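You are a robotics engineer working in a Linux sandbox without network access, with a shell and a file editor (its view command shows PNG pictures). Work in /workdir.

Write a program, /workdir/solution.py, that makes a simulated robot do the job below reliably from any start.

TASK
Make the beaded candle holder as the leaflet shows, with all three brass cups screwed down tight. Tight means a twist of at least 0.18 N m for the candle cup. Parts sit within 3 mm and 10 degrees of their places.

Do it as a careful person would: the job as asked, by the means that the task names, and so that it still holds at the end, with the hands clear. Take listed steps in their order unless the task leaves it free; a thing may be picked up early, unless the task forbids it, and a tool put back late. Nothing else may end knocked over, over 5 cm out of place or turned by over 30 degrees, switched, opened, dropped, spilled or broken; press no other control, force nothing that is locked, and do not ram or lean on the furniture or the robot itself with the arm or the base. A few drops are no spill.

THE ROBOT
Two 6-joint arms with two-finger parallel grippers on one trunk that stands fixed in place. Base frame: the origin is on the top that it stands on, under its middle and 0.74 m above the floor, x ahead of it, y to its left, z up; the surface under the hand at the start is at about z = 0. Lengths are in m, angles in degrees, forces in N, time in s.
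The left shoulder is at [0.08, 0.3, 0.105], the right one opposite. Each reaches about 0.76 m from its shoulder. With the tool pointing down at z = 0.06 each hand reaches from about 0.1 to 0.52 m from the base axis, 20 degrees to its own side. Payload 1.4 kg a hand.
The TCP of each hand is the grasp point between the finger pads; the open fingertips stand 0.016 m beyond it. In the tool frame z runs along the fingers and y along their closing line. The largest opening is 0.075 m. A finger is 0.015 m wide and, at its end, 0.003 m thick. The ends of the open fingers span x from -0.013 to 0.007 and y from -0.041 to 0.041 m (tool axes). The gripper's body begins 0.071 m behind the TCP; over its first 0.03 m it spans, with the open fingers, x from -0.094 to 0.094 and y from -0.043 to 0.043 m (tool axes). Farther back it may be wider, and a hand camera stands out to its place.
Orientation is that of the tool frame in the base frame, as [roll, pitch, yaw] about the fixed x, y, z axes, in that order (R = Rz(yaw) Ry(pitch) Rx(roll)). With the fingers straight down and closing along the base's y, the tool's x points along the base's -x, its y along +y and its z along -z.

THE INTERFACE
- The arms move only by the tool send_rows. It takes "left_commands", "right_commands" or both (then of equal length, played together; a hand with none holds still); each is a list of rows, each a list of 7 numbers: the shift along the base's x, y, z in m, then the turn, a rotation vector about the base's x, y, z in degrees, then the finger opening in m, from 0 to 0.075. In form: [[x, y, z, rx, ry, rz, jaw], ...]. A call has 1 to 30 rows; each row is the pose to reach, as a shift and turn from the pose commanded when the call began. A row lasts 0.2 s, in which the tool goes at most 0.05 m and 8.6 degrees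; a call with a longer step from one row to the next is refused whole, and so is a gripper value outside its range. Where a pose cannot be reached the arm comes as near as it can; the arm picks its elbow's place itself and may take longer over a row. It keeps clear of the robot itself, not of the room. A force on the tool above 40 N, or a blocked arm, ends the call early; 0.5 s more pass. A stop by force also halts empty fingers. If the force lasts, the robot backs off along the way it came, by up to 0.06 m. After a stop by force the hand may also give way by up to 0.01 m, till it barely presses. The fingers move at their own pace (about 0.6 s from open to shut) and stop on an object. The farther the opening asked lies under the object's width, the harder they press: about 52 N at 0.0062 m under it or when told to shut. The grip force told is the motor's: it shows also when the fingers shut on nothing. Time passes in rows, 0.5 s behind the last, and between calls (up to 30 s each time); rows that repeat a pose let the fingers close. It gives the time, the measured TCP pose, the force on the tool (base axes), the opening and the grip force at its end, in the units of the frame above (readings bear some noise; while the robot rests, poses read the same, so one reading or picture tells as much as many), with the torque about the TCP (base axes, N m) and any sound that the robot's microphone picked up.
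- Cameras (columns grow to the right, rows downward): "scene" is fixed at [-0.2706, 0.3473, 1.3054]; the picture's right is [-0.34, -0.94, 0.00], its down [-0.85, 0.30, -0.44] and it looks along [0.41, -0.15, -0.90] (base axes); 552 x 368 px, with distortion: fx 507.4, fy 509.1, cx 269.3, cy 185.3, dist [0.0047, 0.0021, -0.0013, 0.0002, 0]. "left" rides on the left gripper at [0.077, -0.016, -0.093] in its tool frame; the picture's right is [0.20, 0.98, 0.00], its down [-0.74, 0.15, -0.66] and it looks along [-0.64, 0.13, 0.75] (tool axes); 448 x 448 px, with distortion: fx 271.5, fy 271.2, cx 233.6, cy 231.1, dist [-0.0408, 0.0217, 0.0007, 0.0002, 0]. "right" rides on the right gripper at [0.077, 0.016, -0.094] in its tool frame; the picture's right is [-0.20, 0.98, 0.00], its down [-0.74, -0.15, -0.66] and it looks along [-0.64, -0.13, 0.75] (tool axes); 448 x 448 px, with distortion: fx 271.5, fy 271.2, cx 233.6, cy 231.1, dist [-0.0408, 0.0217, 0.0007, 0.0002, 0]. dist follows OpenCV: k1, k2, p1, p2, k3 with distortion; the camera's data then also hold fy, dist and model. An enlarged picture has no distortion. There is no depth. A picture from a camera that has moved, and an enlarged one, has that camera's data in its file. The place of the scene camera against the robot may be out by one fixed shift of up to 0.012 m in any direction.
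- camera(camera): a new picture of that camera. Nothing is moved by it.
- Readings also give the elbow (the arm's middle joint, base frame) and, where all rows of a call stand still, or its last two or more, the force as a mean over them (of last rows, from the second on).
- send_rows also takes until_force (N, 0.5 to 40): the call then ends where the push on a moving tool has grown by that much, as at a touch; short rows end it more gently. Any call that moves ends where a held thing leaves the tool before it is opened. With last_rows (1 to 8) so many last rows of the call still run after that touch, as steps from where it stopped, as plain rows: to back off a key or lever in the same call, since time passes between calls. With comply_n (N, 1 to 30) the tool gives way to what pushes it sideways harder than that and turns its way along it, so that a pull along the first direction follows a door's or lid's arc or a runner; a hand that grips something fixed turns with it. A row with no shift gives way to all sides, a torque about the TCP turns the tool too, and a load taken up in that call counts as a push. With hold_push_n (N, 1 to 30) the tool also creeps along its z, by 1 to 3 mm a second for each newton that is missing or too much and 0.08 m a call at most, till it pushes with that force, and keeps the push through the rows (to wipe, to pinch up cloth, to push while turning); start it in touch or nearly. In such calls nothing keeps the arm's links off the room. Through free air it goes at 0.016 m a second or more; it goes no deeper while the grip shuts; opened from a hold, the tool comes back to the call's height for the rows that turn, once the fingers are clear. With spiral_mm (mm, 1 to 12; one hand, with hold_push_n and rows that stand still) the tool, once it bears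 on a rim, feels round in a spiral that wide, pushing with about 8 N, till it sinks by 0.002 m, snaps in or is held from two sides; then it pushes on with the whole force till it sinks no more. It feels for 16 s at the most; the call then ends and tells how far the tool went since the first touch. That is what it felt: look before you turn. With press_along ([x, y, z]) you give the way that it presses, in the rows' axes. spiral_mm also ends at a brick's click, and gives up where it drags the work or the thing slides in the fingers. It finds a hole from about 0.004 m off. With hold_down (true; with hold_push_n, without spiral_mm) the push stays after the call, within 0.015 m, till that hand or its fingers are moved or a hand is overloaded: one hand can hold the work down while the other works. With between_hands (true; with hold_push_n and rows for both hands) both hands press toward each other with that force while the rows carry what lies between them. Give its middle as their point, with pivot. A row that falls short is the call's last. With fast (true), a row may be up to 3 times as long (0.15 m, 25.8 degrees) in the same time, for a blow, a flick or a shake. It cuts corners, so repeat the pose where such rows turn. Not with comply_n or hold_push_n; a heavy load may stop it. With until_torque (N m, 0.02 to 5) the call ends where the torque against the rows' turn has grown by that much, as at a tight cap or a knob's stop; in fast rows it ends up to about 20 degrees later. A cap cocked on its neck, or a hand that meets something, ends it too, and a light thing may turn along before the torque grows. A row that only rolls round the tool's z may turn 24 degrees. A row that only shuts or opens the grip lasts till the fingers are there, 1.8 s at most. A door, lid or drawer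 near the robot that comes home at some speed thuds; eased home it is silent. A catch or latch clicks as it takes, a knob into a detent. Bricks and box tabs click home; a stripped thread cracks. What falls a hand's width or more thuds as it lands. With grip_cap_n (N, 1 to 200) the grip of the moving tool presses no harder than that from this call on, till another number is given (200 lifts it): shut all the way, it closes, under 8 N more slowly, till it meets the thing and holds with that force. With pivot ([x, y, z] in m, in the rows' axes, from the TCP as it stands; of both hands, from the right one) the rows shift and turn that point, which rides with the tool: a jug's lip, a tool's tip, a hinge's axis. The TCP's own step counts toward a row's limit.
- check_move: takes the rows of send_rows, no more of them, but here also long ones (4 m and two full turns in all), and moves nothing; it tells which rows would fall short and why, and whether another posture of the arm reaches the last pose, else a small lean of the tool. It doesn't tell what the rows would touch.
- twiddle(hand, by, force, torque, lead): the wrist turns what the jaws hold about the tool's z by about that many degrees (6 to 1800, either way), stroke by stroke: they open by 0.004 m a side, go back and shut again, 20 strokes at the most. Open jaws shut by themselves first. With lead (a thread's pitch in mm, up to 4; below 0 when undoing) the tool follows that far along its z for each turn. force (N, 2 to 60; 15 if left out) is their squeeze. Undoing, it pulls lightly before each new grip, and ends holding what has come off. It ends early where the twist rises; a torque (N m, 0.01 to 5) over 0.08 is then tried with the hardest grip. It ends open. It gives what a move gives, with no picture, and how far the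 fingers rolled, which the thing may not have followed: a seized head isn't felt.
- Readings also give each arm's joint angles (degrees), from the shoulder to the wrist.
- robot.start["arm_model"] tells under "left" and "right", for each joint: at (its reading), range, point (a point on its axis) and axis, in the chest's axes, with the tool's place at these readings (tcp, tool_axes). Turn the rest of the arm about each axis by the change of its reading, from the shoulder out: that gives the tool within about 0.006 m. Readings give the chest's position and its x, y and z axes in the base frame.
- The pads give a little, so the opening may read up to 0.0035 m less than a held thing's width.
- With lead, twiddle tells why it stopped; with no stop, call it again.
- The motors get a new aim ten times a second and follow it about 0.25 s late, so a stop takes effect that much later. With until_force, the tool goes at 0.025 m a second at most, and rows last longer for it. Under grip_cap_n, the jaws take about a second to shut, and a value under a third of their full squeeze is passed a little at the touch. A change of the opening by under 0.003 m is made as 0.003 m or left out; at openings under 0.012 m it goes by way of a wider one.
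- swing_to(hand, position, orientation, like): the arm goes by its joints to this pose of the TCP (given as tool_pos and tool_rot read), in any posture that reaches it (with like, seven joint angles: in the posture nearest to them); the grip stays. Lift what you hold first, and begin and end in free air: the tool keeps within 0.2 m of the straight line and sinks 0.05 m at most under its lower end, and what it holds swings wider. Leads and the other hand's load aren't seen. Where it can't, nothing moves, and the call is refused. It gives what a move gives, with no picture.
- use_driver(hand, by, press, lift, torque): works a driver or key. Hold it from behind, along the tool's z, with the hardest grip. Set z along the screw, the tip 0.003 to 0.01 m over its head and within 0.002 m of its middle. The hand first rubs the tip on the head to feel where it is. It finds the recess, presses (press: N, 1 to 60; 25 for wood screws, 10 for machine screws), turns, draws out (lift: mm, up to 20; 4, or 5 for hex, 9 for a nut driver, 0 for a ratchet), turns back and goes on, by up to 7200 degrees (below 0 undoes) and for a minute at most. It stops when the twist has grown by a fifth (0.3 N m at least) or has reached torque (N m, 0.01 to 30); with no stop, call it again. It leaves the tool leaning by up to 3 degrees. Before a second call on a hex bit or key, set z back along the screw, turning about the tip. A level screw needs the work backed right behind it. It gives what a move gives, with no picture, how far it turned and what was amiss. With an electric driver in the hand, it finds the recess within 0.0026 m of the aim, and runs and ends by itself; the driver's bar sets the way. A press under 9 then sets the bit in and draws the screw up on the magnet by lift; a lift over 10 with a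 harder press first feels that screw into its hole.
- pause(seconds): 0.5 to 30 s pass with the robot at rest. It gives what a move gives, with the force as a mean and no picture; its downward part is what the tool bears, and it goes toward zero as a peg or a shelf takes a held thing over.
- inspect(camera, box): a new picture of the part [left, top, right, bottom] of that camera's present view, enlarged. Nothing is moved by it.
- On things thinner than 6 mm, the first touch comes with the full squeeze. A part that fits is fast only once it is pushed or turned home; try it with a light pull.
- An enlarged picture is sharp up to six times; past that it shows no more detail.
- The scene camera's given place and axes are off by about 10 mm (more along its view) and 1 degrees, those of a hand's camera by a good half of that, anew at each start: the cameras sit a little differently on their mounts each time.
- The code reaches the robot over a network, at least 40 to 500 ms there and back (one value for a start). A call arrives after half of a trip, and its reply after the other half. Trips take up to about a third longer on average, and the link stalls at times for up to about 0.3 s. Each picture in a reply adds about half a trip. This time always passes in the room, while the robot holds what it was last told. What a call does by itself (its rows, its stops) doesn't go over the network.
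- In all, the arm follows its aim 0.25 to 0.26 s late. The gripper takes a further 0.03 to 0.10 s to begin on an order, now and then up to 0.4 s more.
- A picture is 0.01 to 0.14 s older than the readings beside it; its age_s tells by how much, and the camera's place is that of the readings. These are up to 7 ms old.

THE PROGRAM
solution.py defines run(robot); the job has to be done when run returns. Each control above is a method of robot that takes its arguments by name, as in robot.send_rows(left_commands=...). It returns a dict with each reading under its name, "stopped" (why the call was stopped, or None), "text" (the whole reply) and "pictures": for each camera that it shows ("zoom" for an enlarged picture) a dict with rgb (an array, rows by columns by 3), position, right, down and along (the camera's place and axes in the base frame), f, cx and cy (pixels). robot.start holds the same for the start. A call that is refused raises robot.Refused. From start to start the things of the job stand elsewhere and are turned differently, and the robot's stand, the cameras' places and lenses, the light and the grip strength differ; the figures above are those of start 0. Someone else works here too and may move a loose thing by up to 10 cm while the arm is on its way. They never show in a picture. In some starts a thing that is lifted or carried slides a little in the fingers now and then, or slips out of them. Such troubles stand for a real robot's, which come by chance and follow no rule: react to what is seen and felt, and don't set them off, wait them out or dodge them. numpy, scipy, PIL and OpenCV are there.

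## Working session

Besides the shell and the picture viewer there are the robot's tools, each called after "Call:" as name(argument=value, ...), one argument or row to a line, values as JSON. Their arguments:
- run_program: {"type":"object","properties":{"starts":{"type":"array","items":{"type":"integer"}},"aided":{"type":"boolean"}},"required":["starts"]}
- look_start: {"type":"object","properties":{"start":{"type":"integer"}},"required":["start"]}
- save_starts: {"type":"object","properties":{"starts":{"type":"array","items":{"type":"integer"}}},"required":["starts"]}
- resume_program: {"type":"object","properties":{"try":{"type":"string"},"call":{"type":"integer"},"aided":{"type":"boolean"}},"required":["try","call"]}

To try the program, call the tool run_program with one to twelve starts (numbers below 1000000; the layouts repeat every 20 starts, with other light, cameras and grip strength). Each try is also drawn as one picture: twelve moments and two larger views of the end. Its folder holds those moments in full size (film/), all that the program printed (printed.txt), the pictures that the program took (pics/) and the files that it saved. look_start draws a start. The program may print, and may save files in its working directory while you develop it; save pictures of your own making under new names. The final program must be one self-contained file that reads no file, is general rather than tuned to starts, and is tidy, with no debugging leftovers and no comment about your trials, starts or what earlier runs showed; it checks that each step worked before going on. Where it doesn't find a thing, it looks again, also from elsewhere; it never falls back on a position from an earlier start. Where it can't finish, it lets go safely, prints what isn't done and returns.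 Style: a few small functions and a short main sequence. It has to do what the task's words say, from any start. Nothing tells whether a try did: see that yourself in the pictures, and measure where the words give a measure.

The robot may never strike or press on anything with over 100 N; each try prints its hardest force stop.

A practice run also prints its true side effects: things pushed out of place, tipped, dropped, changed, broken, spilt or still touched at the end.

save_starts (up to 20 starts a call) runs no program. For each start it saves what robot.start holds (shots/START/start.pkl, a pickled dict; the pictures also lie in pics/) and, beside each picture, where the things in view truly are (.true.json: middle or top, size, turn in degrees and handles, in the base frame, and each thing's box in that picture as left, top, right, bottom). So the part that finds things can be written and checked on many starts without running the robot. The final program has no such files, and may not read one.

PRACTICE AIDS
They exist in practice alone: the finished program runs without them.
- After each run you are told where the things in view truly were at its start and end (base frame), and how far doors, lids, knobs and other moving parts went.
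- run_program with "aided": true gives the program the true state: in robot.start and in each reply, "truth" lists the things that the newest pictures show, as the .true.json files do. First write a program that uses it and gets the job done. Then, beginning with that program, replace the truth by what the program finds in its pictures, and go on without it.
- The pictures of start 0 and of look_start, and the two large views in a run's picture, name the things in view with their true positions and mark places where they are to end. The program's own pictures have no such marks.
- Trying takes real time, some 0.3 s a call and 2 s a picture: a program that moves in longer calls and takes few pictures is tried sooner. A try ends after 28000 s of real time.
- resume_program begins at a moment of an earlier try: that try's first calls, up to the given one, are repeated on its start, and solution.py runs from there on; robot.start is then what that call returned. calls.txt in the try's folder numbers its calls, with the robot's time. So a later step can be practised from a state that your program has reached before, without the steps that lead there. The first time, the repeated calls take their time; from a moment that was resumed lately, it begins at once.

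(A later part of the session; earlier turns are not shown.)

```bash
cd /workdir/dev; python strip.py; cd ..; python -m py_compile solution.py; wc -l solution.py; cp solution.py dev/final_v3.py; grep -n -E "log\(|truth|open\(|pickle|import " solution.py; sed -n 330,770p solution.py
```

```text
1698 lines
big calibrate 27
big free_way 28
undefined set()
1697 solution.py
5:import itertools
7:import cv2
8:import numpy as np
844:    def in_the_open(self, place):
914:    red, green, blue = np.moveaxis(np.log(blur(view.rgb, 0.8) + 8), -1, 0)
967:    found = [entry for entry in sorted(found, key=lambda entry: -entry[0]) if bench.in_the_open(entry[2])]
        self.send([[0, 0, 0, 0, 0, 0, jaw]] * 4, grip_cap_n=force)

    def rest(self):
        return self.pose_at(REST[self.hand])


# ---------------------------------------------------------------- the foot, and calibrating on it

BOARD_TOP, FOOT_TOP = 0.012, 0.032
FOOT_HALF, FELT_HALF, BOARD_HALF = np.array([0.0375, 0.13]), np.array([0.127, 0.307]), np.array([0.13, 0.31])
RODS = np.array([[0, 0.09, 0.095], [0, 0, 0.116], [0, -0.09, 0.161]])  # tips: short, middle, long
ROD_RADIUS = 0.003
FINGERTIP = np.array([0.006, 0.00165, 0.015])  # the corner that is uppermost in the hand's picture
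ERROR_SPREAD = np.array([1, 1, 1.5, 4, 1.5, 4, 0.02, 0.02, 0.01, 1, 1, 0.007, 0.007, 0.007, 0.6, 0.6, 0.6])


def level_pose(place):
    """Pose of something flat on the table, from its x, y and turn."""
    return shift([place[0], place[1], 0]) @ turn(Z * place[2])


def rectangle(half, height, spacing):
    """Points round a rectangle, and their outward directions."""
    points, outward = [], []
    for axis, side in itertools.product((0, 1), (-1, 1)):
        for along in np.arange(-half[1 - axis] + 0.006, half[1 - axis] - 0.005, spacing):
            points.append(np.roll([side * half[axis], along], axis).tolist() + [height])
            outward.append(side * np.eye(3)[axis])
    return np.array(points), np.array(outward)


def across(view, camera, points, along, toward):
    """Pixels of points on edges that run along given directions, and the edges' normals in the picture."""
    pixels = view.project(points, camera)
    normals = unit(view.project(points + along * 1e-3, camera) - pixels)[:, ::-1] * [-1, 1]
    side = ((view.project(points + toward * 1e-3, camera) - pixels) * normals).sum(1)
    return pixels, normals * np.where(side < 0, -1, 1)[:, None]


def profile(image, pixels, normals, offsets):
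    """An image's values at offsets along each normal."""
    return sample(image, pixels[:, None] + normals[:, None] * np.atleast_2d(offsets)[..., None])


def colour_step(view, pixels, normals, width=2.0):
    """How far along each normal the colour is halfway from one side's to the other's."""
    colours = profile(view.rgb, pixels, normals, np.linspace(-width, width, 17))
    before, after = colours[:, :3].mean(1, keepdims=True), colours[:, -3:].mean(1, keepdims=True)
    share = ((colours - before) * (after - before)).sum(2) / (((after - before) ** 2).sum(2) + 1e-6)
    return (0.5 - np.clip(share, -0.2, 1.2).mean(1)) * 2.125 * width


class Marks:
    """Points of a thing (in its own frame) and the lines in a picture on which they were found."""

    def __init__(self, view, points, pixels, normals, found):
        self.view, self.points, self.pixels, self.normals = view, points[found], pixels[found], normals[found]

    def within(self, mask):
        return Marks(self.view, self.points, self.pixels, self.normals, sample(mask, self.pixels) > 0.99)

    def misfit(self, pose, camera):
        return ((self.view.project(apply(pose, self.points), camera) - self.pixels) * self.normals).sum(1)


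def best_offsets(score, offsets, least):
    best = score.argmax(1)
    return offsets[best, None], (score.max(1) > least) & (best > 0) & (best < len(offsets) - 1)


def felt_marks(view, pose, points, to_felt, reach):
    """Finds where the green felt begins along the given edges."""
    to_felt = to_felt @ pose[:3, :3].T
    pixels, normals = across(view, view.camera(), apply(pose, points), np.cross(Z, to_felt), to_felt)
    offsets, green = np.arange(-reach, reach + 0.1, 0.25), tint(view, GREEN)
    rise = profile(green, pixels, normals, offsets + 1.5) - profile(green, pixels, normals, offsets - 1.5)
    offset, found = best_offsets(rise * (profile(green, pixels, normals, offsets + 3) > 0.05), offsets, 0.04)
    pixels = pixels + normals * offset
    pixels += normals * colour_step(view, pixels, normals)[:, None]
    return Marks(view, points, pixels, normals, found & (sample(view.open_sight(), pixels) > 0.99))


def foot_marks(view, pose, reach):
    points, outward = rectangle(FOOT_HALF, FOOT_TOP - 0.0005, 0.006)
    facing = ((apply(inverse(pose), view.camera()[:3, 3]) - points) * outward).sum(1) > 0
    points[facing] += Z * (BOARD_TOP + 0.002 - FOOT_TOP) - outward[facing] * 0.0008
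    return felt_marks(view, pose, points, outward, reach)


def board_marks(view, pose, reach):
    points, outward = rectangle(FELT_HALF, BOARD_TOP, 0.015)
    return felt_marks(view, pose, points, -outward, reach)


def rod_marks(view, pose, reach, covered=(FOOT_TOP,) * 3):
    """Finds the middle of the rods above the heights up to which they are covered."""
    points = np.array([[x, y, z] for (x, y, tip), low in zip(RODS, covered)
                       for z in np.arange(tip - 0.002, min(low + 0.002, tip - 0.003), -0.003)])
    world, camera = apply(pose, points), view.camera()
    pixels, normals = across(view, camera, world, Z, camera[:3, 0])
    half = np.linalg.norm(view.project(world + unit(np.cross(Z, world - camera[:3, 3])) * ROD_RADIUS) - pixels, axis=1)
    half, offsets, yellow = half[:, None], np.arange(-reach, reach + 0.1, 0.25), tint(view, YELLOW)
    sides = [profile(yellow, pixels, normals * s, s * offsets + half - 1.2)
             - profile(yellow, pixels, normals * s, s * offsets + half + 1.2) for s in (-1, 1)]
    offset, found = best_offsets(sides[0] + sides[1] - abs(sides[0] - sides[1]) / 2, offsets, 0.25)
    pixels = pixels + normals * offset
    pixels += normals * sum(colour_step(view, pixels + s * normals * half, normals, 1.6) for s in (-1, 1))[:, None] / 2
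    return Marks(view, points, pixels, normals, found & (sample(view.open_sight(), pixels) > 0.99))


CELL = 0.002
PLAN = np.stack(np.meshgrid(np.arange(0.04, 0.66, CELL), np.arange(-0.4, 0.72, CELL), indexing="ij"), -1)


def from_above(views, heights, rate, sight=lambda view: view.open_sight(0.008)):
    """A plan of the table: the mean of what rate makes of each picture, near pictures counting most."""
    points, total, count = np.dstack([PLAN, heights + np.zeros(PLAN.shape[:2])]), 0, 0.05
    for view in views:
        pixels = view.project(points)
        weight = (sample(sight(view), pixels) > 0.99) * 0.1 / ((points - view.camera()[:3, 3]) ** 2).sum(-1)
        total, count = total + weight[..., None] * np.atleast_3d(sample(rate(view), pixels)), count + weight[..., None]
    return np.float32(total / count)


def best_place(plan, pattern, turns, near=None, within=0.05):
    """The score and the x, y and turn at which a plan is highest in the first zone of a pattern
    and lowest in the others."""
    grid, best = np.stack(np.meshgrid(*[np.arange(-130, 131) * CELL] * 2, indexing="ij"), -1), (0, None)
    for angle in turns:
        high, *lows = (zone / zone.sum() for zone in pattern(grid @ turn(Z * angle)[:2, :2]))
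        score = cv2.filter2D(plan, -1, np.float32(high - np.mean(lows, axis=0)), borderType=cv2.BORDER_CONSTANT)
        if near is not None:
            score *= np.linalg.norm(PLAN - near[:2], axis=-1) < within
        cell = np.unravel_index(score.argmax(), score.shape)
        best = max(best, (score[cell], np.array([*PLAN[cell], angle])), key=lambda entry: entry[0])
    return best


def spot_foot(views, turns=range(-12, 13, 3), near=None, within=0.05):
    """Rough place of the foot: a gap of its size in the felt."""
    def pattern(grid):
        outside = beyond(grid, FOOT_HALF)
        return (outside > 0.004) & (outside < 0.03), outside < 0

    felt = from_above(views, (BOARD_TOP + FOOT_TOP) / 2, lambda view: np.clip(tint(view, GREEN) / 0.04 - 1.3, -1, 1))
    score, place = best_place(felt, pattern, turns, near, within)
    return place if score > 0.9 else None


def fingertip_marks(arm):
    """Opens the fingers in steps and finds their tips as what is darker than in the other pictures."""
    views = []
    for jaw in (0.016, 0.038, 0.06):
        arm.set_jaw(jaw)
        views.append(arm.close_up(Z * 0.012, 0.11))
    return fingertips_in(views)


def fingertips_in(views):
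    greys = [blur(view.rgb.mean(2), 0.8) for view in views]
    behind, found = np.max(greys, axis=0), []
    for view, grey in zip(views, greys):
        dark = cv2.morphologyEx(np.uint8(grey < 0.78 * behind), cv2.MORPH_OPEN, np.ones((3, 3)))
        points = (FINGERTIP + Y * view.opening / 2) * [[1, -1, 1], [1, 1, 1]]
        guess = view.project(points, view.mount())
        upward = unit(view.project(points.mean(0) + Z * 0.002, view.mount()) - guess.mean(0))
        count, labels, stats, _ = cv2.connectedComponentsWithStats(dark)
        tips = []
        for label in (n for n in range(1, count) if stats[n, cv2.CC_STAT_AREA] > 300):
            pixels = np.argwhere(labels == label)[:, ::-1]
            height = pixels @ upward
            tips.append(pixels[height > height.max() - 2.5].mean(0) + upward)
        pairs = [np.array(pair) for pair in itertools.permutations(tips, 2)
                 if np.linalg.norm(pair[1] - pair[0] - guess[1] + guess[0]) < 0.15 * np.ptp(guess[:, 0]) + 3]
        if pairs:
            found.append((view, points, min(pairs, key=lambda pair: np.linalg.norm(pair - guess))))
    return found


def robust_fit(misfit, start, spread, tolerance, begin=None, steps=6):
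    """Least squares that discounts stray marks and keeps each value near its start by its spread."""
    x, unit_step = (start if begin is None else begin) - start, np.eye(len(start)) * 1e-3
    x = x / spread
    for _ in range(steps):
        here = misfit(start + x * spread)
        slope = np.column_stack([(misfit(start + (x + d) * spread) - here) / 1e-3 for d in unit_step])
        weight = 1 / (tolerance ** 2 + here ** 2)
        change = np.linalg.solve(slope.T @ (slope * weight[:, None]) + np.eye(len(x)), -slope.T @ (weight * here) - x)
        x += change
        if abs(change).max() < 1e-3:
            break
    return start + x * spread


def calibrate(arms, views, tips, foot):
    """Fits the errors of the arms, and the places of the foot and the board, to all the pictures."""
    def unpack(values):
        for arm, error in zip(arms, values[6:].reshape(-1, 17)):
            arm.error = error
        return level_pose(values[:3]), level_pose(values[:3] + values[3:6])

    def misfit(values, marks):
        poses = unpack(values)
        parts = [3 * (view.project(points, view.mount()) - pixels).ravel() for view, points, pixels in tips]
        for view, things in marks:
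            camera = view.camera()
            parts += [found.misfit(poses[which], camera) for which, found in things]
        return np.concatenate(parts)

    start = np.concatenate([foot, np.zeros(3 + 17 * len(arms))])
    spread = np.concatenate([[0.1, 0.1, 10, 0.01, 0.01, 2], *[ERROR_SPREAD] * len(arms)])
    values = robust_fit(lambda v: misfit(v, []), start, spread, 5)
    marks = [(view, [(0, rough_foot_marks(view, foot))]) for view in views]
    for tolerance, reach in ((12, 12), (8, 7), (4, 4), (3, 2.5), (3, 0)):
        values = robust_fit(lambda v: misfit(v, marks), start, spread, tolerance, begin=values)
        foot_pose, board_pose = unpack(values)
        if reach:
            marks = [(view, [(0, foot_marks(view, foot_pose, reach)), (0, rod_marks(view, foot_pose, reach)),
                             (1, board_marks(view, board_pose, reach))]) for view in views]
    left = misfit(values, marks)
    return foot_pose, board_pose, len(left), np.median(abs(left))


def rough_foot_marks(view, foot):
    """Marks on the foot's outline, wherever near the given place this one picture shows it."""
    place = spot_foot([view], near=foot, within=0.07)
    points, outward = rectangle(FOOT_HALF, FOOT_TOP, 0.02)
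    pose = level_pose(foot if place is None else place)
    outward = outward @ pose[:3, :3].T
    pixels, normals = across(view, view.camera(), apply(pose, points), np.cross(Z, outward), outward)
    return Marks(view, points, pixels, normals, (sample(view.open_sight(), pixels) > 0.99) & (place is not None))


# ---------------------------------------------------------------- the parts, and fitting them to a picture

def rings(outline, count=40):
    """Points on circles about the z axis, given by their radii and heights."""
    angles = np.arange(count) * 2 * np.pi / count
    return np.array([(r * np.cos(a), r * np.sin(a), z) for r, z in outline for a in angles])


class Kind:
    """A sort of part: round about its z axis, with its origin half way up. It consists of convex pieces,
    the top one first, and shows rims (radius, height). Its colour is a mean and a spread of colour_code."""

    def __init__(self, name, pieces, rims, colour, grip_width, grip_height, pad):
        self.name, self.pieces, self.rims, self.colour = name, [rings(p) for p in pieces], rims, np.array(colour)
        self.grip_width, self.grip_height, self.pad = grip_width, grip_height, np.array(pad)
        self.points = np.vstack(self.pieces)
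        self.radius, self.height = self.points[:, 0].max(), np.ptp(self.points[:, 2])
        self.bulk = np.linalg.norm(self.points, axis=1).max()

    def grip(self, lean):
        """The tool's pose on the part."""
        return shift(Z * self.grip_height) @ attitude(0, lean) @ shift(-self.pad)


HOLE = [(0.0047, 0), (0.0037, 0.001)]  # radius and depth of the two ends of its chamfer


def bead(name, radius, face, height, colour, fullness=2, levels=np.sin(np.linspace(-np.pi / 2, np.pi / 2, 13))):
    outline = [(np.sqrt(radius ** 2 - (radius ** 2 - face ** 2) * abs(s) ** fullness), s * height / 2) for s in levels]
    return Kind(name, [outline], [(r, side * (height / 2 - depth)) for side in (-1, 1) for r, depth in HOLE], colour,
                2 * radius, 0, (0, 0, max(0.007, 0.019 - 0.4 * height)))


KINDS = LARGE, SMALL, DISC, ROUND, FACETED, CUP = (
    bead("large bead", 0.0191, 0.0094, 0.033, [(0.17, 0.23, 0), (0.1, 0.12, 0.6)]),
    bead("small bead", 0.0129, 0.0076, 0.021, [(0.5, 0.45, -0.2), (0.16, 0.22, 0.7)]),
    bead("disc bead", 0.0181, 0.0136, 0.016, [(-0.02, -0.02, 0.55), (0.09, 0.09, 0.25)], 2.6),
    bead("round bead", 0.015, 0.0075, 0.026, [(-0.8, -0.08, -0.2), (0.28, 0.12, 0.7)]),
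    bead("faceted bead", 0.0159, 0.0088, 0.024, [(-0.03, -0.12, -0.9), (0.09, 0.1, 0.45)], 2, (-1, -0.4, 0.4, 1)),
    Kind("candle cup", [[(0.0136, 0.018), (0.0135, -0.0042)], [(0.0214, -0.0029), (0.0214, -0.0054)],
                        [(0.0082, -0.0054), (0.0082, -0.018)]], [(0.0136, 0.018), (0.0115, 0.018)],
         [(0.22, 0.9, -0.5), (0.18, 0.42, 1)], 0.0276, 0.012, (-0.002, 0, 0.007)))

SHORT, MIDDLE, LONG = range(3)
ORDER = [(LARGE, SHORT), (LARGE, MIDDLE), (LARGE, LONG), (SMALL, SHORT), (DISC, MIDDLE), (ROUND, LONG),
         (ROUND, MIDDLE), (DISC, LONG), (FACETED, LONG), (SMALL, LONG), (CUP, SHORT), (CUP, MIDDLE), (CUP, LONG)]


class Part:
    def __init__(self, kind, pose):
        self.kind, self.pose = kind, pose

    def points(self):
        return apply(self.pose, self.kind.points)


def pointing(axis):
    """A turn that takes the z axis to the given one."""
    return turn(Z * bearing(axis)) @ turn(Y * angle_between(Z, axis))


def loop_marks(points, pixels, spacing):
    """Evenly spaced points along a closed convex line in a picture, with its outward normals."""
    closed = np.vstack([np.hstack([points, pixels])] * 2)[:len(points) + 1]
    way = np.append(0, np.cumsum(np.linalg.norm(np.diff(closed[:, 3:], axis=0), axis=1)))
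    stops = np.arange(spacing / 2, way[-1], spacing)
    leg = np.searchsorted(way, stops) - 1
    step = closed[leg + 1] - closed[leg]
    marks = closed[leg] + step * ((stops - way[leg]) / (way[leg + 1] - way[leg]))[:, None]
    normals = unit(step[:, :2:-1] * [1, -1])
    return marks[:, :3], normals * np.sign(((marks[:, 3:] - pixels.mean(0)) * normals).sum(1))[:, None]


def crossing(tensors, normals):
    """By how much the picture changes more along each normal than across it."""
    xx, xy, yy = np.moveaxis(tensors, -1, 0)
    nx, ny = normals[:, :1], normals[:, 1:]
    along = np.maximum(xx * nx * nx + 2 * xy * nx * ny + yy * ny * ny, 0)
    return np.sqrt(along) - np.sqrt(np.maximum(xx + yy - along, 0))


REACHES = (0.004, 0.0025, 0.002, 0.0015, 0.001, 0.0006)  # within which edges are sought as a fit goes on


class Sight:
    """A picture made ready for fitting parts to its edges. Poses are given in the tool's frame."""

    def __init__(self, view):
        self.view, self.mount = view, view.mount()
        rgb = blur(view.rgb, 0.9)
        gx, gy = (cv2.Sobel(rgb, cv2.CV_32F, *order) / 8 / (blur(rgb, 4) + 15) for order in ((1, 0), (0, 1)))
        self.tensor = np.dstack([(gx * gx).mean(2), (gx * gy).mean(2), (gy * gy).mean(2)])
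        self.coarse = blur(self.tensor, view.focal[0] / 400)

    def pixels(self, pose, points):
        return self.view.project(apply(pose, points), self.mount)

    def scale(self, pose):
        """Pixels to a metre at the part."""
        return self.view.focal[0] / gap(pose, self.mount)

    def edges(self, kind, pose):
        """Points on the edges that a part shows, and the edges' normals in the picture."""
        eye, spacing = apply(inverse(pose), self.mount[:3, 3]), 0.002 * self.scale(pose)
        found, nearer = [], []
        for piece in kind.pieces[::1 if eye[2] > 0 else -1]:
            pixels = self.pixels(pose, piece)
            hull = cv2.convexHull(np.float32(pixels), returnPoints=False).ravel()
            points, normals = loop_marks(piece[hull], pixels[hull], spacing)
            pixels, free = self.pixels(pose, points), np.ones(len(points), bool)
            for their_pixels, their_normals in nearer:
                free &= ((pixels[:, None] - their_pixels) * their_normals).sum(2).max(1, initial=0) > spacing / 4
            nearer.append((pixels, normals))
            found.append((points[free], normals[free]))
        for radius, z in kind.rims:
            if (eye[2] - z) * np.sign(z) > (-0.05 if kind is CUP else 0.1) * np.linalg.norm(eye):
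                points = rings([(radius, z)], 24)
                points, normals = loop_marks(points, self.pixels(pose, points), spacing * (0.4 + 40 * radius))
                sunk = kind.height / 2 - abs(z) > 1e-4
                shown = (points[:, :2] @ eye[:2] < radius * abs(eye[2] - z)) | (not sunk)
                found.append((points[shown], normals[shown]))
        points, normals = map(np.vstack, zip(*found))
        shown = ~self.behind_finger(apply(pose, points))
        return points[shown], normals[shown]

    def behind_finger(self, points):
        eye, hidden = self.mount[:3, 3], False
        for x in (FINGER_EDGE, 0, -0.01, -0.02):
            share = np.minimum((x - eye[0]) / (points[:, :1] - eye[0]), 1)
            x, y, z = (eye + (points - eye) * share).T
            beyond_face = abs(y) - self.view.opening / 2
            hidden |= (x < FINGER_EDGE + 1e-4) & (z < 0.017 + np.minimum(0, x + 0.005)) & (beyond_face > 0)\
                & (beyond_face < 0.004 + 0.35 * (0.016 - z))
        return hidden

    def strength(self, pixels, normals, offsets):
        """How clearly an edge runs across each normal at the offsets along it."""
        return crossing(profile(self.tensor, pixels, normals, offsets), normals)

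    def marks(self, kind, pose, reach):
        """The clearest edge within reach of each of the part's edge points."""
        points, normals = self.edges(kind, pose)
        pixels, reach = self.pixels(pose, points), max(reach * self.scale(pose), 1.5)
        offsets = np.linspace(-reach, reach, 2 * int(reach * 1.5) + 3)
        strength = self.strength(pixels, normals, offsets)
        best = (np.sqrt(np.maximum(strength, 0)) * (1 - 0.5 * (offsets / reach) ** 2))[:, 1:-1].argmax(1) + 1
        before, peak, after = (strength[np.arange(len(best)), best + n] for n in (-1, 0, 1))
        finer = np.clip((after - before) / (2 * np.maximum(2 * peak - before - after, 1e-6)), -1, 1)
        pixels = pixels + normals * (offsets[best] + finer * (offsets[1] - offsets[0]))[:, None]
        return Marks(self.view, points, pixels, normals, peak > 0.006)

    def fit(self, kind, start, spread, reaches):
        """Moves a pose, by about its spread in x, y, z and about x and y, till the edges agree."""
        def moved(values):
            return start @ shift(values[:3]) @ turn([*values[3:], 0])

        values = np.zeros(5)
        for reach in reaches:
            marks, scale = self.marks(kind, moved(values), reach), self.scale(start)
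            if len(marks.points) > 8:
                values = robust_fit(lambda v: marks.misfit(moved(v), self.mount) / scale, np.zeros(5), spread,
                                    max(reach / 3, 0.4 / scale), begin=values, steps=2)
        return moved(values)

    def slide(self, kind, pose, span):
        """Slides a pose across the line of sight to where its edges agree best. Gives that agreement too."""
        points, normals = self.edges(kind, pose)
        step = np.linspace(-span, span, 2 * int(span / 0.001) + 1)
        shifts = np.stack(np.meshgrid(step, step), -1).reshape(-1, 2)
        pixels = self.pixels(pose, points)[:, None] + shifts * self.scale(pose)
        agreement = (np.minimum(crossing(sample(self.coarse, pixels), normals) / 0.02, 1) - 0.3).sum(0)
        best = agreement.argmax()
        return agreement[best], shift(self.mount[:3, :2] @ shifts[best]) @ pose

    def evidence(self, kind, pose):
        """How clearly each of the part's edge points lies on an edge, from 0 to 1."""
        points, normals = self.edges(kind, pose)
        slack = max(0.5, 0.0002 * self.scale(pose))
        strength = self.strength(self.pixels(pose, points), normals, [-slack, 0, slack]).max(1)
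        return np.maximum(strength, 0) / (np.maximum(strength, 0) + 0.012)

    def search(self, kind, guesses, span, spread):
        """The pose that fits best, starting from several guesses, and the share of its edges that are seen."""
        poses = [self.fit(kind, guesses[0], spread, REACHES[3:])]
        for span in (span, 0.004):
            rough = sorted((self.slide(kind, guess, span) for guess in guesses), key=lambda entry: -entry[0])
            poses += [self.fit(kind, pose, spread, REACHES[n % 2:]) for n, (_, pose) in enumerate(rough[:30])]
            best = max(poses, key=lambda pose: (self.evidence(kind, pose) - 0.35).sum())
            line_of_sight = unit((best - self.mount)[:3, 3])
            guesses = [best @ turn([x, y, 0]) for x in (0, -14, 14) for y in (0, -14, 14)]
            guesses += [shift(line_of_sight * farther) @ best for farther in (-0.006, -0.003, 0.003, 0.006)]
        best = self.fit(kind, best, spread, (0.0006, 0.0005))
        return best, self.evidence(kind, best).sum() / max(len(self.edges(kind, best)[0]), 30)


def all_turns(kind, count=140):
    """Turns that point a part's axis every way, upright first. A bead's two ends are alike."""
    z, angle = np.linspace(1, -1, count), np.arange(count) * np.pi * (3 - 5 ** 0.5)
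    axes = np.column_stack([np.sqrt(1 - z * z) * np.cos(angle), np.sqrt(1 - z * z) * np.sin(angle), z])
    return [pointing(axis) for axis in axes if kind is CUP or axis[2] > -0.02]


# ---------------------------------------------------------------- the table, and keeping clear of what is on it

SIDE = {"left": 1, "right": -1}
TRAVEL_HEIGHT = 0.24
LEAFLET_HALF, LEAFLET_SLOPE = 0.21, 0.68  # half its width, and how far it leans back for its height
```

Call:
run_program(
  starts=[121,126,130,132,135,137,138,139,131,122,123,127],
)

```text
start 121: the program ran to its end; ended at 1555 s after 762 calls; force stops 0; side effects: none; picture: runs/039_start121/film.png
truly, at the start (base frame, m): large bead middle [0.464, -0.117, 0.029], turned 96.0 degrees; small bead middle [0.298, 0.412, 0.023], turned -131.0 degrees; large bead middle [0.334, 0.325, 0.029], turned 81.0 degrees; disc bead middle [0.201, -0.06, 0.008], turned -71.0 degrees; round bead middle [0.209, 0.301, 0.013], turned -44.0 degrees; large bead middle [0.525, -0.112, 0.017], turned 2.0 degrees; round bead middle [0.18, -0.17, 0.013], turned 54.0 degrees; disc bead middle [0.434, 0.409, 0.02], turned 71.0 degrees; small bead middle [0.349, -0.162, 0.023], turned -117.0 degrees; candle cup middle [0.462, 0.325, 0.03], turned 100.0 degrees; candle cup middle [0.442, -0.011, 0.03], turned -155.0 degrees; candle cup middle [0.23, 0.052, 0.03], turned -38.0 degrees; slate foot middle [0.355, 0.135, 0.086], turned -90.0 degrees; candle board middle [0.355, 0.135, 0.006], turned -90.0 degrees; candle holder leaflet middle [0.617, 0.144, 0.133], turned -93.0 degrees; polish bottle middle [0.245, -0.51, 0.041], turned -90.0 degrees
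truly, at the end (base frame, m): large bead middle [0.355, 0.134, 0.048], turned 124.0 degrees; small bead middle [0.356, 0.225, 0.075], turned -168.0 degrees; large bead middle [0.356, 0.224, 0.048], turned 59.0 degrees; disc bead middle [0.355, 0.044, 0.099], turned -62.0 degrees; round bead middle [0.355, 0.135, 0.094], turned -51.0 degrees; large bead middle [0.356, 0.045, 0.048], turned 2.0 degrees; round bead middle [0.355, 0.045, 0.078], turned 106.0 degrees; disc bead middle [0.355, 0.135, 0.073], turned 30.0 degrees; faceted bead middle [0.355, 0.045, 0.119], turned -131.0 degrees; small bead middle [0.355, 0.044, 0.141], turned -95.0 degrees; candle cup middle [0.356, 0.225, 0.104], turned 67.0 degrees; candle cup middle [0.356, 0.045, 0.17], turned -177.0 degrees; candle cup middle [0.356, 0.135, 0.125], turned -38.0 degrees; polish bottle middle [0.245, -0.51, 0.041], turned -90.0 degrees; care kit leaflet middle [0.464, -0.565, 0.133], turned -90.0 degrees; slate foot middle [0.356, 0.135, 0.086], turned -90.0 degrees

start 126: the program ran to its end; ended at 1370 s after 746 calls; force stops 0; side effects: none; picture: runs/039_start126/film.png
truly, at the start (base frame, m): large bead middle [0.231, -0.008, 0.029], turned 60.0 degrees; small bead middle [0.154, 0.565, 0.011], turned -131.0 degrees; large bead middle [0.333, 0.44, 0.029], turned 177.0 degrees; disc bead middle [0.316, -0.122, 0.008], turned -58.0 degrees; round bead middle [0.139, 0.138, 0.013], turned -8.0 degrees; large bead middle [0.504, -0.167, 0.017], turned -5.0 degrees; round bead middle [0.194, 0.101, 0.025], turned 68.0 degrees; disc bead middle [0.335, 0.577, 0.008], turned -179.0 degrees; faceted bead middle [0.15, 0.419, 0.012], turned -134.0 degrees; small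 bead middle [0.234, 0.17, 0.023], turned -112.0 degrees; candle cup middle [0.394, 0.35, 0.03], turned -146.0 degrees; candle cup middle [0.306, 0.026, 0.03], turned -152.0 degrees; candle cup middle [0.396, 0.064, 0.03], turned 24.0 degrees; slate foot middle [0.305, 0.235, 0.086], turned -90.0 degrees; candle board middle [0.305, 0.235, 0.006], turned -90.0 degrees; polish bottle middle [0.195, -0.41, 0.041], turned -90.0 degrees
truly, at the end (base frame, m): large bead middle [0.304, 0.235, 0.048], turned 107.0 degrees; large bead middle [0.305, 0.325, 0.048], turned 150.0 degrees; disc bead middle [0.305, 0.235, 0.073], turned -12.0 degrees; round bead middle [0.305, 0.236, 0.094], turned 20.0 degrees; large bead middle [0.304, 0.145, 0.048], turned 53.0 degrees; round bead middle [0.304, 0.145, 0.078], turned 91.0 degrees; disc bead middle [0.304, 0.145, 0.099], turned 97.0 degrees; faceted bead middle [0.304, 0.145, 0.119], turned -176.0 degrees; small bead middle [0.304, 0.145, 0.141], turned -142.0 degrees; candle cup middle [0.305, 0.325, 0.104], turned -136.0 degrees; candle cup middle [0.305, 0.235, 0.125], turned -132.0 degrees; candle cup middle [0.305, 0.145, 0.17], turned -20.0 degrees; polish bottle middle [0.195, -0.41, 0.041], turned -90.0 degrees; care kit leaflet middle [0.414, -0.465, 0.133], turned -90.0 degrees; oil vial middle [0.095, -0.445, 0.034], turned -90.0 degrees; slate foot middle [0.305, 0.235, 0.086], turned -90.0 degrees

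start 130: the program ran to its end; ended at 1494 s after 775 calls; force stops 0; side effects: none; picture: runs/039_start130/film.png
truly, at the start (base frame, m): large bead middle [0.418, -0.28, 0.017], turned 104.0 degrees; small bead middle [0.515, 0.375, 0.012], turned 102.0 degrees; large bead middle [0.403, 0.346, 0.029], turned -179.0 degrees; disc bead middle [0.165, -0.112, 0.008], turned -63.0 degrees; round bead middle [0.184, 0.332, 0.013], turned 75.0 degrees; large bead middle [0.3, -0.212, 0.017], turned -68.0 degrees; round bead middle [0.461, -0.147, 0.025], turned -173.0 degrees; disc bead middle [0.403, 0.412, 0.02], turned -105.0 degrees; faceted bead middle [0.351, 0.435, 0.024], turned -178.0 degrees; small bead middle [0.23, -0.219, 0.011], turned -127.0 degrees; candle cup middle [0.188, 0.244, 0.018], turned -5.0 degrees; candle cup middle [0.335, 0.317, 0.03], turned 47.0 degrees; candle cup middle [0.304, -0.115, 0.03], turned 71.0 degrees; slate foot middle [0.355, 0.135, 0.086], turned -90.0 degrees; candle board middle [0.355, 0.135, 0.006], turned -90.0 degrees; candle holder leaflet middle [0.603, 0.098, 0.133], turned -91.0 degrees
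truly, at the end (base frame, m): large bead middle [0.354, 0.044, 0.048], turned -158.0 degrees; large bead middle [0.355, 0.225, 0.048], turned -130.0 degrees; disc bead middle [0.354, 0.045, 0.099], turned -29.0 degrees; round bead middle [0.354, 0.134, 0.094], turned -1.0 degrees; large bead middle [0.354, 0.133, 0.048], turned -24.0 degrees; round bead middle [0.354, 0.044, 0.078], turned -148.0 degrees; disc bead middle [0.354, 0.135, 0.073], turned -145.0 degrees; faceted bead middle [0.354, 0.044, 0.119], turned 121.0 degrees; small bead middle [0.354, 0.044, 0.141], turned -95.0 degrees; candle cup middle [0.354, 0.044, 0.17], turned 23.0 degrees; candle cup middle [0.355, 0.224, 0.104], turned 17.0 degrees; candle cup middle [0.355, 0.134, 0.125], turned 85.0 degrees; polish bottle middle [0.245, -0.51, 0.041], turned -90.0 degrees; oil vial middle [0.145, -0.545, 0.034], turned -90.0 degrees; care kit leaflet middle [0.464, -0.565, 0.133], turned -90.0 degrees

start 132: the program ran to its end; ended at 1658 s after 744 calls; force stops 0; side effects: none; picture: runs/039_start132/film.png
truly, at the start (base frame, m): large bead middle [0.392, -0.05, 0.029], turned 156.0 degrees; small bead middle [0.293, 0.285, 0.023], turned 103.0 degrees; large bead middle [0.384, 0.222, 0.029], turned 86.0 degrees; disc bead middle [0.455, -0.208, 0.008], turned -116.0 degrees; round bead middle [0.276, 0.417, 0.013], turned 51.0 degrees; large bead middle [0.271, -0.275, 0.017], turned 30.0 degrees; round bead middle [0.153, -0.037, 0.013], turned 119.0 degrees; disc bead middle [0.407, 0.32, 0.02], turned 5.0 degrees; faceted bead middle [0.156, 0.108, 0.012], turned -62.0 degrees; small bead middle [0.218, -0.145, 0.023], turned 138.0 degrees; candle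 cup middle [0.384, 0.381, 0.03], turned 101.0 degrees; candle cup middle [0.343, 0.284, 0.03], turned 90.0 degrees; candle cup middle [0.144, 0.231, 0.018], turned 37.0 degrees; candle holder leaflet middle [0.561, 0.149, 0.133], turned -91.0 degrees; slate foot middle [0.305, 0.085, 0.086], turned -90.0 degrees; candle board middle [0.305, 0.085, 0.006], turned -90.0 degrees
truly, at the end (base frame, m): large bead middle [0.306, 0.084, 0.048], turned 174.0 degrees; small bead middle [0.304, -0.007, 0.141], turned 48.0 degrees; large bead middle [0.304, 0.174, 0.048], turned 68.0 degrees; disc bead middle [0.306, 0.084, 0.073], turned -74.0 degrees; round bead middle [0.305, 0.084, 0.094], turned -43.0 degrees; large bead middle [0.305, -0.006, 0.048], turned 73.0 degrees; round bead middle [0.306, -0.006, 0.078], turned 135.0 degrees; disc bead middle [0.305, -0.006, 0.099], turned 16.0 degrees; faceted bead middle [0.304, -0.006, 0.119], turned -102.0 degrees; small bead middle [0.305, 0.174, 0.075], turned -174.0 degrees; candle cup middle [0.305, 0.174, 0.104], turned 37.0 degrees; candle cup middle [0.305, 0.084, 0.125], turned 23.0 degrees; candle cup middle [0.305, -0.006, 0.17], turned -84.0 degrees; polish bottle middle [0.195, -0.56, 0.041], turned -90.0 degrees; care kit leaflet middle [0.414, -0.615, 0.133], turned -90.0 degrees; oil vial middle [0.095, -0.595, 0.034], turned -90.0 degrees

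start 135: the program ran to its end; ended at 2135 s after 955 calls; force stops 0; side effects: none; picture: runs/039_start135/film.png
truly, at the start (base frame, m): large bead middle [0.142, -0.191, 0.017], turned -6.0 degrees; small bead middle [0.161, 0.136, 0.011], turned 105.0 degrees; large bead middle [0.288, 0.285, 0.029], turned -156.0 degrees; disc bead middle [0.156, 0.003, 0.008], turned 52.0 degrees; large bead middle [0.232, -0.251, 0.017], turned 94.0 degrees; round bead middle [0.209, -0.121, 0.025], turned 159.0 degrees; disc bead middle [0.211, 0.068, 0.02], turned 30.0 degrees; faceted bead middle [0.378, 0.186, 0.024], turned 12.0 degrees; small bead middle [0.372, -0.084, 0.023], turned -102.0 degrees; candle cup middle [0.148, 0.288, 0.018], turned -118.0 degrees; candle cup middle [0.228, -0.019, 0.03], turned -180.0 degrees; candle cup middle [0.37, -0.241, 0.018], turned -8.0 degrees; slate foot middle [0.305, 0.085, 0.086], turned -90.0 degrees; candle board middle [0.305, 0.085, 0.006], turned -90.0 degrees; candle holder leaflet middle [0.562, 0.042, 0.133], turned -92.0 degrees; care kit leaflet middle [0.414, -0.615, 0.133], turned -90.0 degrees
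truly, at the end (base frame, m): large bead middle [0.302, -0.006, 0.048], turned -4.0 degrees; large bead middle [0.304, 0.175, 0.048], turned 178.0 degrees; disc bead middle [0.302, -0.005, 0.099], turned -57.0 degrees; round bead middle [0.303, 0.084, 0.094], turned 162.0 degrees; large bead middle [0.303, 0.084, 0.048], turned 86.0 degrees; round bead middle [0.302, -0.005, 0.078], turned 176.0 degrees; disc bead middle [0.303, 0.085, 0.073], turned 44.0 degrees; faceted bead middle [0.302, -0.006, 0.119], turned -63.0 degrees; small bead middle [0.302, -0.006, 0.141], turned -94.0 degrees; candle cup middle [0.302, -0.005, 0.17], turned -110.0 degrees; candle cup middle [0.305, 0.174, 0.104], turned 115.0 degrees; candle cup middle [0.304, 0.085, 0.125], turned 74.0 degrees; polish bottle middle [0.195, -0.56, 0.041], turned -90.0 degrees; care kit leaflet middle [0.414, -0.615, 0.133], turned -90.0 degrees; slate foot middle [0.304, 0.084, 0.086], turned -91.0 degrees
Trouble: the candle cup is not where it was
Trouble: the arm was stopped on its way: stopped in row 4 (left hand): the held thing left the tool; the commanded pose is now the measured one

start 137: the program ran to its end; ended at 1645 s after 815 calls; force stops 0; side effects: none; picture: runs/039_start137/film.png
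truly, at the start (base frame, m): large bead middle [0.238, -0.203, 0.017], turned 63.0 degrees; small bead middle [0.393, 0.42, 0.023], turned 42.0 degrees; large bead middle [0.363, 0.324, 0.029], turned -144.0 degrees; disc bead middle [0.436, -0.222, 0.008], turned 129.0 degrees; round bead middle [0.185, 0.214, 0.014], turned 90.0 degrees; large bead middle [0.168, -0.088, 0.017], turned -14.0 degrees; round bead middle [0.463, -0.009, 0.025], turned -133.0 degrees; disc bead middle [0.361, 0.49, 0.008], turned 48.0 degrees; faceted bead middle [0.26, 0.474, 0.012], turned -47.0 degrees; small bead middle [0.259, 0.242, 0.023], turned 134.0 degrees; candle cup middle [0.187, 0.381, 0.018], turned -8.0 degrees; candle cup middle [0.192, -0.003, 0.018], turned -51.0 degrees; candle cup middle [0.236, 0.094, 0.03], turned -143.0 degrees; slate foot middle [0.355, 0.135, 0.086], turned -90.0 degrees; candle board middle [0.355, 0.135, 0.006], turned -90.0 degrees; candle holder leaflet middle [0.626, 0.148, 0.133], turned -90.0 degrees
truly, at the end (base frame, m): large bead middle [0.355, 0.044, 0.048], turned 52.0 degrees; small bead middle [0.355, 0.224, 0.075], turned 8.0 degrees; large bead middle [0.355, 0.224, 0.048], turned -165.0 degrees; disc bead middle [0.354, 0.044, 0.099], turned 171.0 degrees; round bead middle [0.355, 0.134, 0.094], turned 78.0 degrees; large bead middle [0.355, 0.135, 0.048], turned 40.0 degrees; round bead middle [0.355, 0.045, 0.078], turned -119.0 degrees; disc bead middle [0.355, 0.135, 0.073], turned -8.0 degrees; faceted bead middle [0.354, 0.044, 0.119], turned -128.0 degrees; small bead middle [0.354, 0.044, 0.141], turned 103.0 degrees; candle cup middle [0.355, 0.044, 0.17], turned -137.0 degrees; candle cup middle [0.355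, 0.134, 0.125], turned -34.0 degrees; candle cup middle [0.355, 0.224, 0.104], turned -123.0 degrees; polish bottle middle [0.245, -0.51, 0.041], turned -90.0 degrees; care kit leaflet middle [0.464, -0.565, 0.133], turned -90.0 degrees
Trouble: the large bead is not in the fingers

start 138: the program ran to its end; ended at 1683 s after 784 calls; force stops 0; side effects: none; picture: runs/039_start138/film.png
truly, at the start (base frame, m): large bead middle [0.415, -0.067, 0.029], turned 97.0 degrees; small bead middle [0.209, 0.34, 0.011], turned 66.0 degrees; large bead middle [0.449, 0.373, 0.029], turned 69.0 degrees; disc bead middle [0.217, -0.203, 0.008], turned 115.0 degrees; round bead middle [0.43, 0.287, 0.025], turned 17.0 degrees; large bead middle [0.381, -0.154, 0.029], turned 148.0 degrees; round bead middle [0.295, -0.2, 0.013], turned -113.0 degrees; disc bead middle [0.381, 0.431, 0.02], turned 77.0 degrees; faceted bead middle [0.465, 0.43, 0.024], turned -99.0 degrees; small bead middle [0.456, -0.221, 0.011], turned 71.0 degrees; candle cup middle [0.203, 0.228, 0.018], turned -83.0 degrees; candle cup middle [0.198, -0.01, 0.018], turned -87.0 degrees; candle cup middle [0.248, 0.157, 0.03], turned 133.0 degrees; slate foot middle [0.355, 0.135, 0.086], turned -90.0 degrees; candle board middle [0.355, 0.135, 0.006], turned -90.0 degrees; candle holder leaflet middle [0.614, 0.112, 0.133], turned -93.0 degrees
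truly, at the end (base frame, m): large bead middle [0.354, 0.134, 0.048], turned 123.0 degrees; large bead middle [0.356, 0.225, 0.048], turned 21.0 degrees; disc bead middle [0.354, 0.044, 0.099], turned 155.0 degrees; large bead middle [0.354, 0.045, 0.048], turned 168.0 degrees; round bead middle [0.355, 0.045, 0.078], turned -115.0 degrees; disc bead middle [0.354, 0.135, 0.073], turned 20.0 degrees; faceted bead middle [0.353, 0.045, 0.119], turned -163.0 degrees; small bead middle [0.353, 0.045, 0.141], turned 107.0 degrees; candle cup middle [0.354, 0.045, 0.17], turned -157.0 degrees; candle cup middle [0.355, 0.135, 0.125], turned -70.0 degrees; candle cup middle [0.355, 0.225, 0.104], turned 135.0 degrees; polish bottle middle [0.245, -0.51, 0.041], turned -90.0 degrees; oil vial middle [0.145, -0.545, 0.034], turned -90.0 degrees; care kit leaflet middle [0.464, -0.565, 0.133], turned -90.0 degrees; slate foot middle [0.355, 0.135, 0.086], turned -90.0 degrees; candle board middle [0.355, 0.135, 0.006], turned -90.0 degrees
Trouble: the small bead is not where it was

start 139: the program ran to its end; ended at 1481 s after 741 calls; force stops 0; side effects: none; picture: runs/039_start139/film.png
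truly, at the start (base frame, m): large bead middle [0.336, -0.238, 0.017], turned -99.0 degrees; small bead middle [0.299, 0.522, 0.011], turned -126.0 degrees; large bead middle [0.476, 0.431, 0.029], turned -13.0 degrees; disc bead middle [0.274, 0.06, 0.02], turned 113.0 degrees; large bead middle [0.191, -0.127, 0.017], turned -62.0 degrees; round bead middle [0.419, -0.168, 0.013], turned -19.0 degrees; faceted bead middle [0.419, 0.453, 0.024], turned 39.0 degrees; small bead middle [0.247, 0.226, 0.023], turned -87.0 degrees; candle cup middle [0.211, 0.304, 0.018], turned -67.0 degrees; candle cup middle [0.413, -0.012, 0.03], turned 105.0 degrees; candle cup middle [0.452, 0.09, 0.03], turned -102.0 degrees; slate foot middle [0.355, 0.185, 0.086], turned -90.0 degrees; candle board middle [0.355, 0.185, 0.006], turned -90.0 degrees; candle holder leaflet middle [0.61, 0.17, 0.133], turned -91.0 degrees; polish bottle middle [0.245, -0.46, 0.041], turned -90.0 degrees; care kit leaflet middle [0.464, -0.515, 0.133], turned -90.0 degrees
truly, at the end (base frame, m): large bead middle [0.354, 0.094, 0.048], turned -56.0 degrees; small bead middle [0.355, 0.275, 0.075], turned -173.0 degrees; large bead middle [0.354, 0.275, 0.048], turned -37.0 degrees; disc bead middle [0.354, 0.185, 0.073], turned 136.0 degrees; round bead middle [0.354, 0.185, 0.094], turned -142.0 degrees; large bead middle [0.354, 0.185, 0.048], turned -15.0 degrees; round bead middle [0.354, 0.095, 0.078], turned 17.0 degrees; disc bead middle [0.354, 0.095, 0.099], turned 11.0 degrees; faceted bead middle [0.354, 0.095, 0.119], turned -22.0 degrees; small bead middle [0.354, 0.095, 0.141], turned -126.0 degrees; candle cup middle [0.354, 0.095, 0.17], turned -52.0 degrees; candle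 cup middle [0.355, 0.275, 0.104], turned 121.0 degrees; candle cup middle [0.355, 0.185, 0.125], turned -166.0 degrees; polish bottle middle [0.245, -0.46, 0.041], turned -90.0 degrees; care kit leaflet middle [0.464, -0.515, 0.133], turned -90.0 degrees; slate foot middle [0.355, 0.185, 0.086], turned -90.0 degrees

start 131: the program ran to its end; ended at 1788 s after 954 calls; force stops 0; side effects: none; picture: runs/039_start131/film.png
truly, at the start (base frame, m): large bead middle [0.541, -0.199, 0.018], turned -24.0 degrees; small bead middle [0.185, 0.344, 0.012], turned -42.0 degrees; large bead middle [0.274, 0.288, 0.029], turned 122.0 degrees; disc bead middle [0.381, -0.196, 0.008], turned 46.0 degrees; round bead middle [0.438, 0.417, 0.025], turned -67.0 degrees; large bead middle [0.399, -0.049, 0.029], turned -89.0 degrees; round bead middle [0.232, 0.004, 0.025], turned 87.0 degrees; disc bead middle [0.457, 0.242, 0.02], turned -45.0 degrees; faceted bead middle [0.183, 0.227, 0.012], turned -17.0 degrees; small bead middle [0.467, -0.031, 0.023], turned 140.0 degrees; candle cup middle [0.335, 0.437, 0.03], turned -5.0 degrees; candle cup middle [0.326, -0.112, 0.03], turned -107.0 degrees; candle cup middle [0.253, -0.168, 0.03], turned -29.0 degrees; slate foot middle [0.355, 0.135, 0.086], turned -90.0 degrees; candle board middle [0.355, 0.135, 0.006], turned -90.0 degrees; candle holder leaflet middle [0.614, 0.149, 0.133], turned -91.0 degrees
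truly, at the end (base frame, m): large bead middle [0.354, 0.044, 0.048], turned -88.0 degrees; small bead middle [0.354, 0.045, 0.141], turned 158.0 degrees; large bead middle [0.356, 0.225, 0.048], turned 91.0 degrees; disc bead middle [0.354, 0.044, 0.099], turned 28.0 degrees; round bead middle [0.355, 0.135, 0.094], turned -114.0 degrees; large bead middle [0.355, 0.135, 0.048], turned -59.0 degrees; round bead middle [0.353, 0.045, 0.078], turned 105.0 degrees; disc bead middle [0.354, 0.135, 0.073], turned -33.0 degrees; faceted bead middle [0.354, 0.045, 0.119], turned -66.0 degrees; small bead middle [0.355, 0.225, 0.075], turned 129.0 degrees; candle cup middle [0.356, 0.225, 0.104], turned -63.0 degrees; candle cup middle [0.355, 0.135, 0.125], turned -96.0 degrees; candle cup middle [0.354, 0.045, 0.17], turned -31.0 degrees; polish bottle middle [0.245, -0.51, 0.041], turned -90.0 degrees; care kit leaflet middle [0.464, -0.565, 0.133], turned -90.0 degrees; slate foot middle [0.355, 0.135, 0.086], turned -90.0 degrees
Trouble: the large bead is not where it was
Trouble: the small bead is not where it was

start 122: the program ran to its end; ended at 1456 s after 777 calls; force stops 0; side effects: none; picture: runs/039_start122/film.png
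truly, at the start (base frame, m): large bead middle [0.479, -0.146, 0.029], turned 124.0 degrees; small bead middle [0.193, 0.332, 0.011], turned -54.0 degrees; large bead middle [0.435, 0.379, 0.029], turned 66.0 degrees; round bead middle [0.23, 0.258, 0.025], turned 125.0 degrees; round bead middle [0.208, 0.007, 0.013], turned 17.0 degrees; disc bead middle [0.169, 0.232, 0.008], turned -23.0 degrees; faceted bead middle [0.32, 0.492, 0.014], turned -117.0 degrees; small bead middle [0.301, -0.207, 0.011], turned 39.0 degrees; candle cup middle [0.242, -0.067, 0.03], turned -53.0 degrees; candle cup middle [0.208, 0.157, 0.018], turned 151.0 degrees; candle cup middle [0.403, -0.138, 0.03], turned -99.0 degrees; slate foot middle [0.355, 0.135, 0.086], turned -90.0 degrees; candle board middle [0.355, 0.135, 0.006], turned -90.0 degrees; candle holder leaflet middle [0.617, 0.137, 0.133], turned -93.0 degrees; polish bottle middle [0.245, -0.51, 0.041], turned -90.0 degrees; care kit leaflet middle [0.464, -0.565, 0.133], turned -90.0 degrees
truly, at the end (base frame, m): large bead middle [0.355, 0.044, 0.048], turned 155.0 degrees; large bead middle [0.355, 0.225, 0.048], turned 44.0 degrees; round bead middle [0.355, 0.135, 0.094], turned 80.0 degrees; round bead middle [0.355, 0.045, 0.078], turned -6.0 degrees; disc bead middle [0.355, 0.045, 0.099], turned -164.0 degrees; faceted bead middle [0.355, 0.045, 0.119], turned -164.0 degrees; small bead middle [0.355, 0.045, 0.141], turned 67.0 degrees; candle cup middle [0.355, 0.135, 0.125], turned -55.0 degrees; candle cup middle [0.355, 0.225, 0.104], turned 143.0 degrees; candle cup middle [0.356, 0.045, 0.17], turned -123.0 degrees; polish bottle middle [0.245, -0.51, 0.041], turned -90.0 degrees; oil vial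 middle [0.145, -0.545, 0.034], turned -90.0 degrees; care kit leaflet middle [0.464, -0.565, 0.133], turned -90.0 degrees; slate foot middle [0.355, 0.135, 0.086], turned -90.0 degrees

start 123: the program ran to its end; ended at 1671 s after 806 calls; force stops 0; side effects: none; picture: runs/039_start123/film.png
truly, at the start (base frame, m): large bead middle [0.426, -0.048, 0.029], turned -41.0 degrees; small bead middle [0.204, 0.262, 0.011], turned -14.0 degrees; large bead middle [0.436, 0.362, 0.029], turned 100.0 degrees; disc bead middle [0.245, 0.042, 0.02], turned -95.0 degrees; round bead middle [0.294, 0.425, 0.025], turned 91.0 degrees; large bead middle [0.462, -0.118, 0.029], turned -77.0 degrees; round bead middle [0.137, -0.135, 0.013], turned 41.0 degrees; faceted bead middle [0.275, 0.16, 0.024], turned -139.0 degrees; small bead middle [0.263, 0.1, 0.023], turned -17.0 degrees; candle cup middle [0.206, 0.133, 0.018], turned 90.0 degrees; candle cup middle [0.189, -0.084, 0.018], turned 166.0 degrees; candle cup middle [0.463, 0.231, 0.03], turned -7.0 degrees; slate foot middle [0.355, 0.135, 0.086], turned -90.0 degrees; candle board middle [0.355, 0.135, 0.006], turned -90.0 degrees; candle holder leaflet middle [0.614, 0.125, 0.133], turned -90.0 degrees; polish bottle middle [0.245, -0.51, 0.041], turned -90.0 degrees
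truly, at the end (base frame, m): large bead middle [0.354, 0.134, 0.048], turned -16.0 degrees; small bead middle [0.353, 0.046, 0.141], turned -79.0 degrees; large bead middle [0.356, 0.225, 0.048], turned 73.0 degrees; disc bead middle [0.354, 0.135, 0.073], turned -66.0 degrees; round bead middle [0.354, 0.135, 0.094], turned 32.0 degrees; large bead middle [0.355, 0.044, 0.049], turned -54.0 degrees; round bead middle [0.354, 0.045, 0.078], turned 104.0 degrees; disc bead middle [0.353, 0.045, 0.099], turned -114.0 degrees; faceted bead middle [0.354, 0.046, 0.119], turned -160.0 degrees; candle cup middle [0.356, 0.225, 0.104], turned 101.0 degrees; candle cup middle [0.355, 0.135, 0.125], turned -171.0 degrees; candle cup middle [0.354, 0.045, 0.17], turned 13.0 degrees; polish bottle middle [0.245, -0.51, 0.041], turned -90.0 degrees; oil vial middle [0.145, -0.545, 0.034], turned -90.0 degrees; care kit leaflet middle [0.464, -0.565, 0.133], turned -90.0 degrees; slate foot middle [0.355, 0.135, 0.086], turned -90.0 degrees
Trouble: the large bead is not where it was

start 127: the program ran to its end; ended at 1598 s after 808 calls; force stops 0; side effects: none; picture: runs/039_start127/film.png
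truly, at the start (base frame, m): large bead middle [0.312, -0.078, 0.029], turned 108.0 degrees; small bead middle [0.147, 0.387, 0.011], turned -116.0 degrees; large bead middle [0.207, 0.496, 0.017], turned 168.0 degrees; disc bead middle [0.166, -0.032, 0.015], turned -90.0 degrees; round bead middle [0.194, 0.049, 0.025], turned -39.0 degrees; large bead middle [0.16, -0.196, 0.017], turned 103.0 degrees; round bead middle [0.377, -0.19, 0.013], turned 135.0 degrees; disc bead middle [0.185, 0.122, 0.02], turned 51.0 degrees; faceted bead middle [0.156, 0.233, 0.012], turned 13.0 degrees; small bead middle [0.394, -0.033, 0.023], turned -11.0 degrees; candle cup middle [0.24, 0.314, 0.03], turned 70.0 degrees; candle cup middle [0.126, 0.029, 0.018], turned -127.0 degrees; candle cup middle [0.226, -0.065, 0.03], turned 9.0 degrees; slate foot middle [0.305, 0.135, 0.086], turned -90.0 degrees; candle board middle [0.305, 0.135, 0.006], turned -90.0 degrees; candle holder leaflet middle [0.572, 0.076, 0.133], turned -93.0 degrees
truly, at the end (base frame, m): large bead middle [0.305, 0.134, 0.048], turned 124.0 degrees; small bead middle [0.305, 0.045, 0.141], turned 119.0 degrees; large bead middle [0.305, 0.226, 0.048], turned 101.0 degrees; disc bead middle [0.305, 0.045, 0.099], turned 161.0 degrees; round bead middle [0.303, 0.045, 0.078], turned -45.0 degrees; large bead middle [0.304, 0.045, 0.048], turned 142.0 degrees; round bead middle [0.304, 0.134, 0.094], turned 120.0 degrees; disc bead middle [0.304, 0.135, 0.073], turned 76.0 degrees; faceted bead middle [0.305, 0.045, 0.119], turned -35.0 degrees; candle cup middle [0.305, 0.225, 0.104], turned 4.0 degrees; candle cup middle [0.304, 0.045, 0.17], turned -121.0 degrees; candle cup middle [0.305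, 0.135, 0.125], turned 15.0 degrees; care kit leaflet middle [0.414, -0.565, 0.133], turned -90.0 degrees; slate foot middle [0.305, 0.135, 0.086], turned -90.0 degrees; candle board middle [0.305, 0.135, 0.006], turned -90.0 degrees
Trouble: the small bead is not where it was
```

```bash
cd /workdir; python dev/ends.py 039; ls runs/039_start135; sed -n '1,3p' runs/039_start135/calls.txt | cut -c1-300; grep -n -i -E "thud|crack|left the tool|sound" runs/039_*/calls.txt | cut -c1-260 | head -20; cmp solution.py dev/final_v3.py && echo same
```

```text
calls.txt
film
film.png
pics
printed.txt
solution.py
1 2.2 s send_rows
2 4.7 s send_rows
3 7.0 s send_rows
same
```

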